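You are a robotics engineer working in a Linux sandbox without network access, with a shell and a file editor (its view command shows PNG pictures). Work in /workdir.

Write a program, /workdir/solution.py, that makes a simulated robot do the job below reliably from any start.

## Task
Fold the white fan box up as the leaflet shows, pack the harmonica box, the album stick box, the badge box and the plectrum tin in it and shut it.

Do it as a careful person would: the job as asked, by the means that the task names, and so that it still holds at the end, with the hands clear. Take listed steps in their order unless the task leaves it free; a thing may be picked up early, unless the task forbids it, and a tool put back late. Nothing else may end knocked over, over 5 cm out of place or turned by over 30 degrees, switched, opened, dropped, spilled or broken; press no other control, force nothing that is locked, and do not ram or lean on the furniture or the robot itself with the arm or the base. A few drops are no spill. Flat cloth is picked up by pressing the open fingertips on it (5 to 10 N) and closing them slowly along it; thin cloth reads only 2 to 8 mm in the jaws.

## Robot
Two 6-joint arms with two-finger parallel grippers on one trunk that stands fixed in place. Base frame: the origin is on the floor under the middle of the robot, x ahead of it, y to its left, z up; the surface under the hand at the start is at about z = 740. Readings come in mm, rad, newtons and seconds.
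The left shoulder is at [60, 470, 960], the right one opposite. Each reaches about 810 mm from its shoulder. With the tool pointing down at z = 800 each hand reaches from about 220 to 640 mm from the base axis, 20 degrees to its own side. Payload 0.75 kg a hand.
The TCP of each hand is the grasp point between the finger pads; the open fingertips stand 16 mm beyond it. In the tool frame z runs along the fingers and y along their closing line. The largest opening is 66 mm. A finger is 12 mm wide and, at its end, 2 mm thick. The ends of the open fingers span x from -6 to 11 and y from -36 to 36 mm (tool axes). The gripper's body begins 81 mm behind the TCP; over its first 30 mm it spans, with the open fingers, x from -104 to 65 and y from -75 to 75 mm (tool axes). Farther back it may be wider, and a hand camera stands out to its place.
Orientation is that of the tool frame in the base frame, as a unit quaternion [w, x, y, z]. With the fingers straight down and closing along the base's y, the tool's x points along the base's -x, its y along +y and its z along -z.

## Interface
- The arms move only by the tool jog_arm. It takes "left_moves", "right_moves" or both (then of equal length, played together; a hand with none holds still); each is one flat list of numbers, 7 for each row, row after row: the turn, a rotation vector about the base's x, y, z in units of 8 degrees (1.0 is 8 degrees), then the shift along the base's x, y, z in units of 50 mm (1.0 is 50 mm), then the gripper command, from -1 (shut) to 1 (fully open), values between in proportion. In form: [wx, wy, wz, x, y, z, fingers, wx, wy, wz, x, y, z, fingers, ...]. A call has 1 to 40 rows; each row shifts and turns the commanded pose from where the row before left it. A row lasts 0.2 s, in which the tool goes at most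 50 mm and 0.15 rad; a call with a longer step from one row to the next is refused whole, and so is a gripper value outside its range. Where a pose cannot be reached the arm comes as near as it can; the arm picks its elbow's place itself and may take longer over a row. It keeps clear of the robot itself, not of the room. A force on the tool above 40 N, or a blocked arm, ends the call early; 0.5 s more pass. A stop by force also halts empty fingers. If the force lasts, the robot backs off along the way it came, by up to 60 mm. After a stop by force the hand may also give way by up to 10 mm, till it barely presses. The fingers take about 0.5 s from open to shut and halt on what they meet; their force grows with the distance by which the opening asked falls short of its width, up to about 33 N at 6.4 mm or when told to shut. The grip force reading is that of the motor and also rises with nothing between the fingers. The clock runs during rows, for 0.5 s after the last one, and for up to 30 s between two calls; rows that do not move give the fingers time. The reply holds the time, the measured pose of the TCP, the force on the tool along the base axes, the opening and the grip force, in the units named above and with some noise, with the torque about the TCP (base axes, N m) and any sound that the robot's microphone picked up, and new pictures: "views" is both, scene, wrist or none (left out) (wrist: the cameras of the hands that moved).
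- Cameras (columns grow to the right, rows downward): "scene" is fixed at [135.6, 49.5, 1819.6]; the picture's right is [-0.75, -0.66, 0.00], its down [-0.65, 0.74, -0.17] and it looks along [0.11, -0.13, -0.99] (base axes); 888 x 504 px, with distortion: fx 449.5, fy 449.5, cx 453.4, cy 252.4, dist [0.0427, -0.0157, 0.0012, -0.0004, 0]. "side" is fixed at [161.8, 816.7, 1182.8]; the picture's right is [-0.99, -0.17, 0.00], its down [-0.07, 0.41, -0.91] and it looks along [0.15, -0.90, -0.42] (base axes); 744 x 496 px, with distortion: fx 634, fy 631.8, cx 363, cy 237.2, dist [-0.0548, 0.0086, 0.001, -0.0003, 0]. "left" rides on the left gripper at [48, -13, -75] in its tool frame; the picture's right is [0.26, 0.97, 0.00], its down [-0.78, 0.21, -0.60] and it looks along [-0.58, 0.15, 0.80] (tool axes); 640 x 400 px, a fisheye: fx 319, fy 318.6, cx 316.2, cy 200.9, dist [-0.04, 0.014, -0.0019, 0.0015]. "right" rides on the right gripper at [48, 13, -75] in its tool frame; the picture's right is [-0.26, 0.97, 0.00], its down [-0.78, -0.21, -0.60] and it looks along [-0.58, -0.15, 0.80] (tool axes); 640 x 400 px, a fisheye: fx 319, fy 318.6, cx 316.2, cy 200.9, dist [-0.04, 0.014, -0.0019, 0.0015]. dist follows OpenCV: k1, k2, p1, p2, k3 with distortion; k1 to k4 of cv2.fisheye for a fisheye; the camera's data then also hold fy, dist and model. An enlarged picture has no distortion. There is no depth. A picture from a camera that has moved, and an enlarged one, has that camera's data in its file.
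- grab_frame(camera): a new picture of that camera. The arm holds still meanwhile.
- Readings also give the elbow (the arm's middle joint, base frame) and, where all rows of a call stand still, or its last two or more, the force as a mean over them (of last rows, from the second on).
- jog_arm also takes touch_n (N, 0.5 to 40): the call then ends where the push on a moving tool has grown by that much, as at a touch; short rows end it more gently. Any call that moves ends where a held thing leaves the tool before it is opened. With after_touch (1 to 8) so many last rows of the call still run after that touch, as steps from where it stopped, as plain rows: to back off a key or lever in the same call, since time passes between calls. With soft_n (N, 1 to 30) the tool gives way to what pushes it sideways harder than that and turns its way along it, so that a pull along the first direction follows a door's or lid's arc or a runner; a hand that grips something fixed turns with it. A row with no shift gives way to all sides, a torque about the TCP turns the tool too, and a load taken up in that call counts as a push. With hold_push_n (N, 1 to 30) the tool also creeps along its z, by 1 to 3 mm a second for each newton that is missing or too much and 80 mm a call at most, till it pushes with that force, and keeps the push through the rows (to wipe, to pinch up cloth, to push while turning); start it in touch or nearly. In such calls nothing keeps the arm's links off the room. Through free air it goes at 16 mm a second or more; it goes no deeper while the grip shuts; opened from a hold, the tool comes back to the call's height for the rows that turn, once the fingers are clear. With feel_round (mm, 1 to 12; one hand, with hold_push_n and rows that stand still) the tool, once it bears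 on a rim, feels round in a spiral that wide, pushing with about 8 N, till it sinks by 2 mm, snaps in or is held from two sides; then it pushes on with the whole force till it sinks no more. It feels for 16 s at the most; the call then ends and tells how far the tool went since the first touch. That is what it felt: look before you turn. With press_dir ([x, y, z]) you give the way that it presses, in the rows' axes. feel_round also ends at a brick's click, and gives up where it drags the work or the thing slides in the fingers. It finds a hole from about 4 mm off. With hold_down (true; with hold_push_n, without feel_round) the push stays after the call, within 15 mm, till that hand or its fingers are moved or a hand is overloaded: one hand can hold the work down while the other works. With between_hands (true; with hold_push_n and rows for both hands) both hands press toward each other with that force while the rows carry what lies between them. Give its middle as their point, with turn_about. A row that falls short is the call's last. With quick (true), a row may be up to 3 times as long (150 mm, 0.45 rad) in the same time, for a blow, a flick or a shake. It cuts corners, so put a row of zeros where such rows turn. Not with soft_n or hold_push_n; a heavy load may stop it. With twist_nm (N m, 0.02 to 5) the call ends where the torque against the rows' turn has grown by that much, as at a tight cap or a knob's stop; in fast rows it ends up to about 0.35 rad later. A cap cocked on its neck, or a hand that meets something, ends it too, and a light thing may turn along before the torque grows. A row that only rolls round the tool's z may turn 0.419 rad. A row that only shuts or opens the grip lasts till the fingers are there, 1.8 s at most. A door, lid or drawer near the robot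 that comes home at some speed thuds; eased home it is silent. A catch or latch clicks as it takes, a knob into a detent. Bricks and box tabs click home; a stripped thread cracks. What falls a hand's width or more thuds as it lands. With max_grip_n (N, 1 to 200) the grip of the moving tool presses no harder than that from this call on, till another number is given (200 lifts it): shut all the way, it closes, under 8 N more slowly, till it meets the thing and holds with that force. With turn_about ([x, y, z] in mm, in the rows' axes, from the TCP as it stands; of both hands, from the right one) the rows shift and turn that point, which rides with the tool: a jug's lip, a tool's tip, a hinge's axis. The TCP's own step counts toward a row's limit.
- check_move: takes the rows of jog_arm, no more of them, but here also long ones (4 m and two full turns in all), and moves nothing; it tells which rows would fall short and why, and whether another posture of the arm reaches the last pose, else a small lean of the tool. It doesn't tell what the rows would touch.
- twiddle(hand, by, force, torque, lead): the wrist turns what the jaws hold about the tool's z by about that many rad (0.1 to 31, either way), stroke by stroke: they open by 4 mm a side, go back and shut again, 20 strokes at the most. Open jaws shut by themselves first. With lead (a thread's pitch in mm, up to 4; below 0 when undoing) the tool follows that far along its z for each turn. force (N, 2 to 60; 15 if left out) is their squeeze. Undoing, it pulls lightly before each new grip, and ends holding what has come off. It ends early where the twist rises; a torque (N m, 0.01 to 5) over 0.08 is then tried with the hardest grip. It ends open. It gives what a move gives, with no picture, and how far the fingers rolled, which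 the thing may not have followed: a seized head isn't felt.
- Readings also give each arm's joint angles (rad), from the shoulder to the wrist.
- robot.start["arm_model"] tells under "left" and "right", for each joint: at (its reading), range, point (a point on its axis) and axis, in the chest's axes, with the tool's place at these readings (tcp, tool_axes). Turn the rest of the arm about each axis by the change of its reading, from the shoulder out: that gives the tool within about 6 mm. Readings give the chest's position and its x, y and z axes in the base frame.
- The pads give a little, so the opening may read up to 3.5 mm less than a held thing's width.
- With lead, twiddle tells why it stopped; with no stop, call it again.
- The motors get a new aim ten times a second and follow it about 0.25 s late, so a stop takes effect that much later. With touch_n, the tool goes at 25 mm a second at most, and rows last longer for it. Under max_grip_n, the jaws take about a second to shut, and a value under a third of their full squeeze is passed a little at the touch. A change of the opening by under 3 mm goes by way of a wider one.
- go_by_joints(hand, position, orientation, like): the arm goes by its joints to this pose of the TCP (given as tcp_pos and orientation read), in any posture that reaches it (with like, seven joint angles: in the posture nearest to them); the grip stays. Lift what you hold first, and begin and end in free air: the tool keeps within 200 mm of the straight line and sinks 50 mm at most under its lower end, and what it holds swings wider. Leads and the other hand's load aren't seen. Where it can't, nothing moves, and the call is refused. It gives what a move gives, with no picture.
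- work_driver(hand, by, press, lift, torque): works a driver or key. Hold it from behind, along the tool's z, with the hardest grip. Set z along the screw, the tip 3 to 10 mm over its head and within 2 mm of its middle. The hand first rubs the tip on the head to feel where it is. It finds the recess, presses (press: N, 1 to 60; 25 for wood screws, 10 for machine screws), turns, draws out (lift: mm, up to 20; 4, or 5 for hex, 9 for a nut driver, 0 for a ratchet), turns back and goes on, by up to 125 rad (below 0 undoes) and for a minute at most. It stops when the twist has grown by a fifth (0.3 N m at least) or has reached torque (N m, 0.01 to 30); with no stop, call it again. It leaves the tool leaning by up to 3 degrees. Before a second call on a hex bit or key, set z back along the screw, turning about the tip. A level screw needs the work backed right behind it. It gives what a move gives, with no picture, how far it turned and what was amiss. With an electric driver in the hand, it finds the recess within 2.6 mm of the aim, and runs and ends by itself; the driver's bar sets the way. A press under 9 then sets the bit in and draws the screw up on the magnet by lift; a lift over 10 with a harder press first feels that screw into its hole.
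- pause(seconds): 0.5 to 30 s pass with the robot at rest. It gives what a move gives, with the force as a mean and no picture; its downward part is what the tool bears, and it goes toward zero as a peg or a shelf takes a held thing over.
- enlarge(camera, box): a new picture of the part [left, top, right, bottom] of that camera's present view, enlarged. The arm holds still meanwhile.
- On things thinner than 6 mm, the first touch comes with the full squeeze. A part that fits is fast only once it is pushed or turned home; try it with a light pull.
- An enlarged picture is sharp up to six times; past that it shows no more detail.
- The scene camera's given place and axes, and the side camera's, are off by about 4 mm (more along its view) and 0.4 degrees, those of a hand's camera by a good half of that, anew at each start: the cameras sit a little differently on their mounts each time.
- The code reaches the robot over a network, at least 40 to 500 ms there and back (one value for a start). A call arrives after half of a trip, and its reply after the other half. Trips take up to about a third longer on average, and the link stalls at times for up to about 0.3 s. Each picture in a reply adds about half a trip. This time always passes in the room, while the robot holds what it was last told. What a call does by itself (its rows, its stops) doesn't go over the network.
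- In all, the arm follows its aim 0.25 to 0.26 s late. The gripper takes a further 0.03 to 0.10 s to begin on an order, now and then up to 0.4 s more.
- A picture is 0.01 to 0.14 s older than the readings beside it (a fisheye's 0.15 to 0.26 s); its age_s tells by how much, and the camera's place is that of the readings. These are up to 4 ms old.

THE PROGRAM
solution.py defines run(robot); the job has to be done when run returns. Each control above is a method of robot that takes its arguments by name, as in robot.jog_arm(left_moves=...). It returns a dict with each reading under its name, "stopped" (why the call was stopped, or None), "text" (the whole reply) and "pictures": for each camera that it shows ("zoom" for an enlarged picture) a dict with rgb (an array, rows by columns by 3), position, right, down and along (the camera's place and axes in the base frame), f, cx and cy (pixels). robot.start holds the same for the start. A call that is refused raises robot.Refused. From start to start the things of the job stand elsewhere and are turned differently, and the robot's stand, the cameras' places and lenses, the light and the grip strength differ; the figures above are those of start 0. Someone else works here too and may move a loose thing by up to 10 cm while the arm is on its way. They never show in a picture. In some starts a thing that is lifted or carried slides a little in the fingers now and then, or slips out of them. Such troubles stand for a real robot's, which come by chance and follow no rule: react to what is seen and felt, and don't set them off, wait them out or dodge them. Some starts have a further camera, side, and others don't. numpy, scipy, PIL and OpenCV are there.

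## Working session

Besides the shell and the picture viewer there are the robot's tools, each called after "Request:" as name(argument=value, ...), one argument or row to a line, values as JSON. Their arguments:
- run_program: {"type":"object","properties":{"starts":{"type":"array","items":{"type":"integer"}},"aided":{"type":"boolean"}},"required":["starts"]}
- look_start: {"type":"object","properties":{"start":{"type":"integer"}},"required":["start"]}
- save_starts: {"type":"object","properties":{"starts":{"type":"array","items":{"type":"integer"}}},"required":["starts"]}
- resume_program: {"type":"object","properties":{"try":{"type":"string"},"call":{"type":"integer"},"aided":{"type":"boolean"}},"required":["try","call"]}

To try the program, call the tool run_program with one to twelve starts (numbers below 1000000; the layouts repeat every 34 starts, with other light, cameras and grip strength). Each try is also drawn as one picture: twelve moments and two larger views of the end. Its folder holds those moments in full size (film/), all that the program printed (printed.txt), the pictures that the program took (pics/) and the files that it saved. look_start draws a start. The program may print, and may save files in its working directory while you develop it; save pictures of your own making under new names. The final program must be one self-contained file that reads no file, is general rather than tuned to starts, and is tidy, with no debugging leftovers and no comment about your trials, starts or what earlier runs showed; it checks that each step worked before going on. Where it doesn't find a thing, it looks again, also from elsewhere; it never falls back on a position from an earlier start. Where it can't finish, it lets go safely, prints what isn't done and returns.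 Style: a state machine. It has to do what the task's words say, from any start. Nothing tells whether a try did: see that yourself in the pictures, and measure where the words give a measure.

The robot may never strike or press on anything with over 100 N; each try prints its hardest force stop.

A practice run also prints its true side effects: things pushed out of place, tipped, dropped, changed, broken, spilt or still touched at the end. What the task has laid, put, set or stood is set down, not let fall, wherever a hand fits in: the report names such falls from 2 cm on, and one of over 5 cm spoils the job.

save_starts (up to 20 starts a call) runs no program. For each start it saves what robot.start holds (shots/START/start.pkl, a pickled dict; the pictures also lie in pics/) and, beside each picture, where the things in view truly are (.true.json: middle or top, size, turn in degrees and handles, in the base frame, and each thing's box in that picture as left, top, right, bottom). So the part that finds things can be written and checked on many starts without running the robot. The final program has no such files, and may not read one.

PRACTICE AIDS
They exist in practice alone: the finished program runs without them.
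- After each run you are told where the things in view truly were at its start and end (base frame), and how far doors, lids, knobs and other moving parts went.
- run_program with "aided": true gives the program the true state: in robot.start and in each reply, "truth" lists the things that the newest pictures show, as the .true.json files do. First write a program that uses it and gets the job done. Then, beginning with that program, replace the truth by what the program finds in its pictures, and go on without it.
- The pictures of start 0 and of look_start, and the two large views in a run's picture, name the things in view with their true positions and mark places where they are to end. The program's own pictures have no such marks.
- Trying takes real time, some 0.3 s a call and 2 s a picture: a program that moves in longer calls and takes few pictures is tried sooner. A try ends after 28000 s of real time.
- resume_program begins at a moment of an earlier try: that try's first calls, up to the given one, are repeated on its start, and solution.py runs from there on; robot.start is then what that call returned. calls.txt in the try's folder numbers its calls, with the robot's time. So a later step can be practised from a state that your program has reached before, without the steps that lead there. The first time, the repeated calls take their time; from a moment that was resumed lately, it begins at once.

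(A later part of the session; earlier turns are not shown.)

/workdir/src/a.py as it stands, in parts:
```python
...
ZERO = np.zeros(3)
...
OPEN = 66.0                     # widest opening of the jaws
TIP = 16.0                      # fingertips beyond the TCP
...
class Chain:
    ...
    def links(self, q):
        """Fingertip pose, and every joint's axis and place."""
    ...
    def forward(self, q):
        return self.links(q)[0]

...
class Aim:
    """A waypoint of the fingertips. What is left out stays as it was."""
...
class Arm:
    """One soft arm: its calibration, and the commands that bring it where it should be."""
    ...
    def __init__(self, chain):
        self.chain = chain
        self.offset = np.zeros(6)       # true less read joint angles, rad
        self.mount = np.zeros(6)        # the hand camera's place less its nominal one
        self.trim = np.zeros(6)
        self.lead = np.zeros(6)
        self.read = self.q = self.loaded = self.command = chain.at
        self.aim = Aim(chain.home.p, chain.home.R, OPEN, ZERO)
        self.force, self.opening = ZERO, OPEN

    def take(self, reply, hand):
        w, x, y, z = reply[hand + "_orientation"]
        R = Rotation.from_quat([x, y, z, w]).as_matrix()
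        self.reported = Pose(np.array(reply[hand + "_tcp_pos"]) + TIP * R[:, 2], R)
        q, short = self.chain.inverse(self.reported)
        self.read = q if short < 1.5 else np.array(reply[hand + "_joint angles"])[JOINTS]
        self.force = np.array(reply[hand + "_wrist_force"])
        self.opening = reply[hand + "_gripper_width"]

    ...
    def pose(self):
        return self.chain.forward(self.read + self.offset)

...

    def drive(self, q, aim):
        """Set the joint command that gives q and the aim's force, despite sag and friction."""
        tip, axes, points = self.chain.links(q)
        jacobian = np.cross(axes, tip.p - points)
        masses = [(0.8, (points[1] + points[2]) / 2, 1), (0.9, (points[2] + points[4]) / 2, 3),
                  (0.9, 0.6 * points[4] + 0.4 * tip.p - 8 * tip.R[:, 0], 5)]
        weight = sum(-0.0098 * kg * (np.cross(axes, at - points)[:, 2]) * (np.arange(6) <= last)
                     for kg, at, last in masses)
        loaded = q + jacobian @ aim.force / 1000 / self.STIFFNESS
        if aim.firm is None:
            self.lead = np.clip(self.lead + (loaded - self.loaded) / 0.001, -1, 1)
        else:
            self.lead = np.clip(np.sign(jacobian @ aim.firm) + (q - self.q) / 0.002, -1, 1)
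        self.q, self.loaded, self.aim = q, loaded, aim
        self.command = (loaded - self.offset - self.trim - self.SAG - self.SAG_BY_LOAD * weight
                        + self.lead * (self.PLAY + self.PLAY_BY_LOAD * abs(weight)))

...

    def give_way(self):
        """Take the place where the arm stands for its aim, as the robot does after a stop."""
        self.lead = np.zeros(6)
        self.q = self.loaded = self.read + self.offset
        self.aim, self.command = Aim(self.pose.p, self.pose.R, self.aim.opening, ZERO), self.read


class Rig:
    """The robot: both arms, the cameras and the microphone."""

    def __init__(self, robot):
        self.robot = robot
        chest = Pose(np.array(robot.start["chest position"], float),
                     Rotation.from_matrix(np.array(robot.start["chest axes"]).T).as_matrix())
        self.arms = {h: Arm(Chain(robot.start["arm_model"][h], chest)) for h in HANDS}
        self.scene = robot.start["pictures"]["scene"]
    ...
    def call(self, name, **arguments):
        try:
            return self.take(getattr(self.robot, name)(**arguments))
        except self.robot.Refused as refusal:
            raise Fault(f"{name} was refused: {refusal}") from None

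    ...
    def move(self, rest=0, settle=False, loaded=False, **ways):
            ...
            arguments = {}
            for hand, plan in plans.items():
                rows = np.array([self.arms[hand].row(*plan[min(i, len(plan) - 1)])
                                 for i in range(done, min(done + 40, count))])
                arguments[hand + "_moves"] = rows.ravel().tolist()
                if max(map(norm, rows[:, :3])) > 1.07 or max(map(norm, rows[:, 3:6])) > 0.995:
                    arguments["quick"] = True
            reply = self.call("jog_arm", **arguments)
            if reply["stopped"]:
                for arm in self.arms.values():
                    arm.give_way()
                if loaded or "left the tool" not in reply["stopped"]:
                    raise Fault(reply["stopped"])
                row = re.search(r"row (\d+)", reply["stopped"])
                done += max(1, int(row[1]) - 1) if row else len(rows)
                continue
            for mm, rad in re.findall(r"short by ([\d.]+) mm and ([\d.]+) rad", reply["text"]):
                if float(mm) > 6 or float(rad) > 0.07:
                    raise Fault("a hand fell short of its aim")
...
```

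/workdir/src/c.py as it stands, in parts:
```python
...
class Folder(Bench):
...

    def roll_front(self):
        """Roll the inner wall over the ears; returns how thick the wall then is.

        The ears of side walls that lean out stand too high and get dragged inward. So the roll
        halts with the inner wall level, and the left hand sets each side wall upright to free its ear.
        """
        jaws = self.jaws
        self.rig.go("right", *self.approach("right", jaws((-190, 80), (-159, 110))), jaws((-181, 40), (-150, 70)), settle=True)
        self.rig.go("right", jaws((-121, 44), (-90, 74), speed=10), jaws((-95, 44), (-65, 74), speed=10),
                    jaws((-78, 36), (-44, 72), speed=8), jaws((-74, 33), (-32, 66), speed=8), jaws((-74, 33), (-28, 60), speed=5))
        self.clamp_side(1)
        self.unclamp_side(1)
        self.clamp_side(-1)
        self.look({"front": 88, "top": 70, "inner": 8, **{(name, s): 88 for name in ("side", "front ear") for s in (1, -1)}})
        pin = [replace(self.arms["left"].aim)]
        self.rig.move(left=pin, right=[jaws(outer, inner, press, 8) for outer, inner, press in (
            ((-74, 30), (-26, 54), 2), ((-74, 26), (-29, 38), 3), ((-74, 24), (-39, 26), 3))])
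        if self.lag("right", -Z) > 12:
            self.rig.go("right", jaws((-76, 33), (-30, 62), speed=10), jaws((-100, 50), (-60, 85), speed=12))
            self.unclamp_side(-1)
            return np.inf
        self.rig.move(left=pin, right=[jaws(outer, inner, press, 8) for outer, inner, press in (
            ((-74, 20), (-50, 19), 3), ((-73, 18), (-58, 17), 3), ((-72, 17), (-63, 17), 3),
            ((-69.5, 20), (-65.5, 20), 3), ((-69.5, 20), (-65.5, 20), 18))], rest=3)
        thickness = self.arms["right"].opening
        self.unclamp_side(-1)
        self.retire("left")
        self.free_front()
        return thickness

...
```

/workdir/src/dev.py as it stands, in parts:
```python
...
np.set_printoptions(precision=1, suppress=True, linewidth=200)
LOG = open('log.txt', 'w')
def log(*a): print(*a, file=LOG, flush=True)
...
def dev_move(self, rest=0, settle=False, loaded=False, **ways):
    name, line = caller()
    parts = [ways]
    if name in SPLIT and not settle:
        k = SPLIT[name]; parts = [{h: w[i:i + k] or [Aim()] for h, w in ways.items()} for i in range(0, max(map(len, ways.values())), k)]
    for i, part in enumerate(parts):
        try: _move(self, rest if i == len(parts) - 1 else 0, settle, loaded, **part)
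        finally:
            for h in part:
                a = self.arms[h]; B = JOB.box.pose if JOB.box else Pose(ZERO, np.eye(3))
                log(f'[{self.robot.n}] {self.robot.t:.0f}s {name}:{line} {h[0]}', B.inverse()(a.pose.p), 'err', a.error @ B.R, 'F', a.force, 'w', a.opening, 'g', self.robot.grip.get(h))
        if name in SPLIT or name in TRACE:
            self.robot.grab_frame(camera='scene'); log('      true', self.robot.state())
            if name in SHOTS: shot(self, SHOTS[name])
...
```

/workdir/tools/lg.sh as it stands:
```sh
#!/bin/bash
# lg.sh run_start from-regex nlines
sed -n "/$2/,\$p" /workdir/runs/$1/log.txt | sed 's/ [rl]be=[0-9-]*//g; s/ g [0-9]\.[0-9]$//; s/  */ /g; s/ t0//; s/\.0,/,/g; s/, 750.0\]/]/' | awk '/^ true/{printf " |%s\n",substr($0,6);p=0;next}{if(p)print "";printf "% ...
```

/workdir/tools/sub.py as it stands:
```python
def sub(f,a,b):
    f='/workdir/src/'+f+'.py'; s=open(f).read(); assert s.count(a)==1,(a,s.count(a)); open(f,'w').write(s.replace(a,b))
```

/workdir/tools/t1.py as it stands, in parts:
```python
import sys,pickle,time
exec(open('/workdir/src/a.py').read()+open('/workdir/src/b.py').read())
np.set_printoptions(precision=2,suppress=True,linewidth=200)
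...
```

```bash
cd /workdir
python3 - <<'E'
exec(open('tools/sub.py').read())
sub('a','''        self.force, self.opening = ZERO, OPEN
''','''        self.force, self.torque, self.opening = ZERO, ZERO, OPEN
''')
sub('a','''        self.force = np.array(reply[hand + "_wrist_force"])
''','''        self.force, self.torque = np.array(reply[hand + "_wrist_force"]), np.array(reply[hand + "_ft_torque"])
''')
s=open('src/a.py').read()
a=s.index('    def give_way('); b=s.index('class Rig')
s=s[:a]+'''    def sensed_command(self):
        """The joint command that explains the motors' present effort."""
        tip, axes, points = self.chain.links(self.read)
        effort = np.cross(axes, tip(-TIP * Z) - points) @ self.force / 1000 + axes @ self.torque
        return self.read - effort / self.STIFFNESS - self.SAG - self.SAG_BY_LOAD * self.weight(tip, axes, points)

    def give_way(self):
        """After a stop the robot drops its command; take up the new one, and the place where the arm stands."""
        self.lead = np.zeros(6)
        self.q = self.loaded = self.read + self.offset
        self.aim, self.command = Aim(self.pose.p, self.pose.R, self.aim.opening, ZERO), self.sensed_command()


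'''+s[b:]
open('src/a.py','w').write(s)
sub('a','''    def drive(self, q, aim):
        """Set the joint command that gives q and the aim's force, despite sag and friction."""
        tip, axes, points = self.chain.links(q)
        jacobian = np.cross(axes, tip.p - points)
        masses = [(0.8, (points[1] + points[2]) / 2, 1), (0.9, (points[2] + points[4]) / 2, 3),
                  (0.9, 0.6 * points[4] + 0.4 * tip.p - 8 * tip.R[:, 0], 5)]
        weight = sum(-0.0098 * kg * (np.cross(axes, at - points)[:, 2]) * (np.arange(6) <= last)
                     for kg, at, last in masses)
        loaded = q + jacobian @ aim.force / 1000 / self.STIFFNESS
''','''    @staticmethod
    def weight(tip, axes, points):
        """The torque that the arm's own weight puts on each joint."""
        masses = [(0.8, (points[1] + points[2]) / 2, 1), (0.9, (points[2] + points[4]) / 2, 3),
                  (0.9, 0.6 * points[4] + 0.4 * tip.p - 8 * tip.R[:, 0], 5)]
        return sum(-0.0098 * kg * np.cross(axes, at - points)[:, 2] * (np.arange(6) <= last) for kg, at, last in masses)

    def drive(self, q, aim):
        """Set the joint command that gives q and the aim's force, despite sag and friction."""
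        tip, axes, points = self.chain.links(q)
        jacobian, weight = np.cross(axes, tip.p - points), self.weight(tip, axes, points)
        loaded = q + jacobian @ aim.force / 1000 / self.STIFFNESS
''')
sub('a','''            if reply["stopped"]:
                for arm''','''            if reply["stopped"]:
                self.call("pause", seconds=0.5)
                for arm''')
sub('dev',"'w', a.opening, 'g', self.robot.grip.get(h))","'w', a.opening, 'g', self.robot.grip.get(h), *(('sens', 1000 * (a.sensed_command() - a.command), (a.chain.forward(a.sensed_command()).p - a.chain.forward(a.command).p) @ B.R) if SENS else ()))")
sub('dev',"LOG = open","SENS = True\nLOG = open")
E
for s in 8; do tools/lg.sh 057_start$s '^\[190\]' 120 | grep -v "touch_edge\|retire\|lift_edge:9[45]. l" | sed 's/roll_front/rf/;s/_side//' | cut -c1-175; done
```

```text
[190] 315s rf:1039 l [-92. 23.2 8.8] err [-2.8 -0.6 0.7] F [-3. 3. 12.4] w 15.2
[190] 315s rf:1039 r [ 6.8 -61.6 22.1] err [0.8 3.9 4.6] F [-2.6 -2.2 5.5] w 21.6 g 32.3 | [398, -91, 752.0] 2.0 t2 iw=64 fw=90 wt=95 ls=90 rfe=90 lfe=90 rs=90
[192] 316s rf:1039 l [-91.7 22.9 9.2] err [-2.5 -0.9 1.1] F [-3.6 3.5 13.4] w 15.1
[192] 316s rf:1039 r [ 7.7 -64.2 21.8] err [1.7 3.3 4.8] F [2.6 4. 1.9] w 16.2 g 21.4 | [398, -91, 751.0] 2.0 iw=85 fw=89 wt=82 ls=89 rfe=90 lfe=90 rs=89
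[194] 318s rf:1039 l [-91.8 22.9 9.1] err [-2.5 -0.9 1. ] F [-2.7 2.8 11.3] w 15.2
[194] 318s rf:1039 r [ 7. -65.4 22.7] err [1. 2.1 2.7] F [2.5 1.8 0.7] w 14.4 g 32.1 | [398, -92, 752.0] 2.0 t1 iw=99 fw=89 wt=73 ls=88 rfe=90 lfe=90 rs=88
[196] 319s rf:1039 l [-91.5 22.5 9.4] err [-2.2 -1.3 1.3] F [-2.5 2.8 12.2] w 15.1
[196] 319s rf:1039 r [ 7.1 -68.6 22.4] err [ 1.1 -1.1 2.4] F [ 5.1 3.5 17.1] w 8.4 g 25.5 | [398, -92] 1.0 iw=108 fw=90 wt=72 ls=88 rfe=90 lfe=90 rs=88
[198] 323s unclamp:1015 l [-102.1 25.8 94.3] err [ 1.9 -2.2 1.3] F [-0.7 0.3 -1.5] w 64.5 | [398, -92, 751.0] 1.0 iw=106 fw=90 wt=74 rfe=90 lfe=90 ls=88 rs=88
[202] 329s free_front:1066 r [ 7.2 -68.5 90.8] err [ 1.2 -1. 0.8] F [ 0.5 -0.7 -1.2] w 40.5
=== lock [202] 329s
[205] look [406.7 -94.6] 1.5 be+=47 be-=45 283/0.73 283/0.73 cpu 0.3 | [398, -93, 751.0] 1.0 ls=88 lfe=90 wt=76 fw=90 iw=103 rfe=90
[206] 336s press_front:1051 r [ -0.8 -67.8 60.9] err [-0.8 -0.8 -2.1] F [ 0. -1. 0.3] w 63.6
 heard: click, click
[207] 339s press_front:1052 r [ 0.3 -68.5 54.3] err [ 0.3 -1.5 1.3] F [ 4.1 1.7 32.3] w 65.3
[208] 341s press_front:1054 r [ 1.3 -68.1 81.3] err [ 1.3 -1.1 1.3] F [-0.2 -0.1 -1.8] w 66.0
=== tuck [208] 341s
[209] look [406.4 -95. ] 1.5 be+=48 be-=45 255/0.85 256/0.85 cpu 0.3 | [398, -94, 751.0] 1.0 wt=87 iw=92 fw=89 rfe=90 lfe=90 rs=89 ls=89
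[210] 346s grip_front:1059 r [ -0.4 -66.4 24.2] err [-0.4 1.1 2.2] F [1.4 0.9 1.3] w 39.8
[211] 353s grip_front:1060 r [ -0.1 -66.9 18.3] err [-0.1 0.6 -1.7] F [3.3 1.8 8.4] w 8.9
[212] look [406.5 -95.1] 1.5 be+=48 be-=45 254/0.87 254/0.87 cpu 0.2 | [398, -94] 1.0 iw=93 fw=90 wt=87 lfe=90 rfe=90 ls=89 rs=89
[213] 358s tuck_back_ear:1075 l [ 83.3 140.7 20.5] err [ 4. 5.7 -0.9] F [ 0.5 -0.5 0.5] w 44.5 | [398, -94] 1.0 iw=93 fw=90 wt=87 lfe=90 rfe=90 ls=89
[215] 362s tuck_back_ear:1076 l [106.7 29.5 22. ] err [-0.7 -2.5 0.7] F [-7.7 4.7 0.3] w 44.6 | [399, -94] 0.0 iw=93 fw=90 wt=87 rs=89 lfe=90 rfe=90 ls=89
[217] 366s tuck_back_ear:1077 l [ 74.3 105.7 90.9] err [-3. -4.3 0.6] F [ 3. -2.5 -1.4] w 44.7 | [396, -94] 2.0 iw=93 fw=90 wt=87 lfe=90 rfe=90 ls=89 rs=89
[219] 369s tuck_back_ear:1075 l [-86.8 133. 17.4] err [-6.8 -2. 0.3] F [0.2 0.3 1.5] w 44.7 | [396, -94] 2.0 iw=93 fw=90 wt=87 lfe=90 rfe=90 ls=89
[221] 373s tuck_back_ear:1076 l [-107. 31.7 14.7] err [ 1. -0.3 -2.4] F [ 4.5 -4. -2.3] w 45.0 | [396, -94] 2.0 iw=93 fw=90 wt=87 ls=89 lfe=90 rfe=90 rs=89
[223] 377s tuck_back_ear:1077 l [-76.7 108.9 83.7] err [ 1.2 -1.1 -2.5] F [ 1.3 -2.6 -1.8] w 44.5 | [395, -94, 751.0] 2.0 iw=93 fw=90 wt=87 lfe=90 rfe=90 ls=89 rs=89
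[225] 379s free_front:1066 r [ -1.8 -65.6 91. ] err [-1.8 1.8 1. ] F [-1.4 0.3 -1. ] w 40.2
=== wings [225] 379s
[230] look [403.8 -95.5] 2.3 be+=90 be-=90 264/0.75 264/0.75 cpu 0.2 | [395, -94, 751.0] 2.0 ls=89 lfe=90 wt=86 fw=89 iw=93 rfe=90
[231] 390s hold:871 r [ -0.1 135.1 15.3] err [-0.1 -4.9 -0.2] F [-1.4 -2.6 1.3] w 50.4
[232] 392s hold:872 r [ 3.1 139.2 9.2] err [ 3.1 -0.8 2.7] F [ 0.8 1.7 26.2] w 50.6
[233] look [404.1 -94.4] 2.2 be+=90 be-=90 242/0.82 242/0.82 cpu 0.2 | [396, -93, 751.0] 2.0 rs=89 ls=89
[234] 395s bring:889 r [ 9.1 137.6 9.1] err [-5.2 4.7 2.5] F [ 2.1 3.3 28.9] w 50.1
[235] look [406.7 -94.7] 0.8 be+=90 be-=90 244/0.82 244/0.82 cpu 0.2 | [398, -93] 1.0 rs=89 ls=89
[236] 397s bring:889 r [ 9. 134.4 9.2] err [-2.2 4.3 2.6] F [ 2.9 3.5 26.5] w 50.6
[237] look [410.5 -98.3] 0.2 be+=90 be-=90 243/0.82 243/0.82 cpu 0.2 | [402, -97, 751.0] 0.0 rs=89 ls=89
[238] 402s lift_edge:942 r [ 3.9 137.6 9.1] err [-2.1 3.9 2.5] F [-1. 4.3 32.1] w 50.6
[245] 416s fold_wing:1089 l [ 67.1 200.3 90. ] err [-1.6 0.6 0.2] F [ 0.9 0.1 -1.6] w 64.3
[248] look [ 411.3 -100.3] 0.5 be+=90 be-=90 w+=85 241/0.82 241/0.82 cpu 0.2 | [403, -99] 0.0 rlw=85 rs=89 ls=89
 white share {('wing', 1): 0} 0.0
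[249] 424s bring:889 r [ 73.3 146.6 9.1] err [-8.2 6.7 2.6] F [-0.4 1.7 29.2] w 50.1
[250] look [471.4 -89.6] -1.1 be+=90 be-=90 w+=85 227/0.83 227/0.83 cpu 0.2 | [463, -88, 751.0] -1.0 rlw=85 rs=89 ls=89
[251] 426s bring:889 r [ 17.8 131.3 9.3] err [-8.8 7.2 2.7] F [-2. 0.4 27. ] w 50.1
[252] look [478.1 -94. ] -1.2 be+=90 be-=90 w+=85 228/0.82 231/0.82 cpu 0.2 | [470, -93, 751.0] -1.0 rlw=85 rs=89 ls=89
[253] 431s lift_edge:942 r [ 10.3 135.2 9.1] err [-9.1 6.8 2.6] F [-3.3 -5.2 33.9] w 50.3
[260] 444s fold_wing:1089 l [-66.8 199.8 88.9] err [ 1.9 0.1 -1. ] F [ 0.2 0.9 -1.2] w 64.4
[263] look [478.7 -93.4] -1.2 be+=90 be-=90 w+=85 w-=88 256/0.83 257/0.83 cpu 0.3 | [470, -92, 751.0] -1.0 rlw=85 llw=86 rs=89 ls=89
 white share {('wing', -1): 0} 0.0
[264] 452s bring:889 r [-64. 131.5 8.8] err [ 7.1 -2.6 2.3] F [ 3.2 1.6 29.5] w 50.5
[265] look [418.8 -94. ] 0.9 be+=90 be-=90 w+=84 w-=88 264/0.79 264/0.79 cpu 0.3 | [410, -93] 1.0 llw=86 rlw=85 ls=89 rs=89
[266] 455s bring:889 r [-16.4 135.4 8.9] err [3.2 0.1 2.3] F [ 4.3 7.7 25.2] w 50.3
[267] look [403.3 -92.2] 0.2 be+=90 be-=90 w+=84 w-=88 228/0.80 260/0.78 cpu 0.3 | [395, -91, 751.0] 0.0 llw=86 rlw=85 ls=89 rs=89 iw=93
=== back [267] 455s
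[270] look [403.1 -93. ] 0.5 be+=90 be-=90 w+=84 w-=89 278/0.71 278/0.71 cpu 0.3 | [395, -91, 751.0] 0.0 ls=89 lfe=90 llw=86 wt=86 fw=89 iw=93 rfe=90
[271] 464s grip_front:1059 r [ 1. -68.2 20.5] err [ 1. -0.7 -1.5] F [ 0.8 1.1 -0.2] w 39.6
[272] 471s grip_front:1060 r [ 1.3 -68.8 19.7] err [ 1.3 -1.3 -0.3] F [2.6 0.9 9.2] w 8.8 g 12.1
[273] look [403.2 -95.2] 0.5 be+=90 be-=90 w+=84 w-=89 249/0.82 249/0.82 cpu 0.3 | [395, -94] 0.0 iw=94 fw=90 wt=87 lfe=90 rfe=90 ls=89 rs=89
[274] 476s raise_by_wing:1098 l [-82.7 192.3 18. ] err [1.8 2.3 0.5] F [-2.1 1.2 1.3] w 40.6 | [395, -94] 0.0 iw=94 fw=90 llw=86 wt=87 lfe=90 rfe=90 ls=89 rs=89
[276] 478s raise_by_wing:1099 l [-81.4 189.9 17.4] err [ 3.1 -0.1 -0.1] F [-0.6 2.6 2.2] w 1.8 g 32.8 | [395, -94] 0.0 iw=94 fw=90 llw=90 wt=87 lfe=90 rfe=90 ls=89 rs=89
[278] 484s raise_by_wing:1102 l [-86.9 177.7 131.7] err [-2.4 -2.3 -1.7] F [ 0.4 0.4 -1.4] w 40.0 | [394, -95] 1.0 iw=94 fw=90 wt=87 lfe=90 rfe=90 llw=86 ls=89 rs=89
[280] 489s fold_back_and_flap:1117 l [ -2.1 282.4 41.5] err [-2.1 1.5 -2.4] F [-0.2 0.9 0.8] w 65.6 | [394, -95] 1.0 iw=94 fw=90 wt=87 lfe=90 rfe=90 ls=89 rs=89
[282] 496s fold_back_and_flap:1118 l [ 0.7 43.1 219.5] err [ 0.7 1.3 -0.6] F [-2.1 3.8 -0.7] w 65.7 | [394, -95, 752.0] 1.0 t1 iw=94 fw=90 wt=87 lf=2 lfe=90 rfe=90 ls=89 l=11 
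[284] 501s fold_back_and_flap:1120 l [ -2.3 181.7 166.4] err [-2.3 -1.4 -0.2] F [ 2. -1.4 0.5] w 1.6 g 33.6 | [394, -95, 751.0] 1.0 iw=94 fw=90 wt=87 lfe=90 rfe=90 l=4 ls=89 r
[286] 506s fold_back_and_flap:1125 l [ 0.1 266.1 149.3] err [ 0.1 -3.9 -0.7] F [ 0.6 -0.9 -1.6] w 66.2 | [394, -96] 0.0 iw=94 fw=90 wt=87 lfe=90 rfe=90 lf=47 ls=89 rs=89
[288] 509s free_front:1066 r [ -0.2 -68. 90.3] err [-0.2 -2.7 0.3] F [-0.5 0.2 -2.2] w 39.8
[293] look [402.6 -97.8] 0.4 be+=90 be-=90 w+=83 w-=88 back=14 flap=46 272/0.70 271/0.70 cpu 0.3 | [394, -96] 0.0 llw=86 ls=89 lfe=90 lf=47 wt=86 fw=89 iw=93 rfe=90
=== pack [293] 514s
END 293 514.2 [394, -96] 0.0 llw=86 ls=89 lfe=90 lf=47 wt=86 fw=89 iw=93 rfe=90
```

```bash
cd /workdir && wc -l src/*.py && ls
```

```text
  373 src/a.py
  419 src/b.py
  390 src/c.py
   35 src/collect.py
  509 src/d.py
  119 src/dev.py
 1845 total
dev
pics
runs
shots
solution.py
src
start0
tools
```

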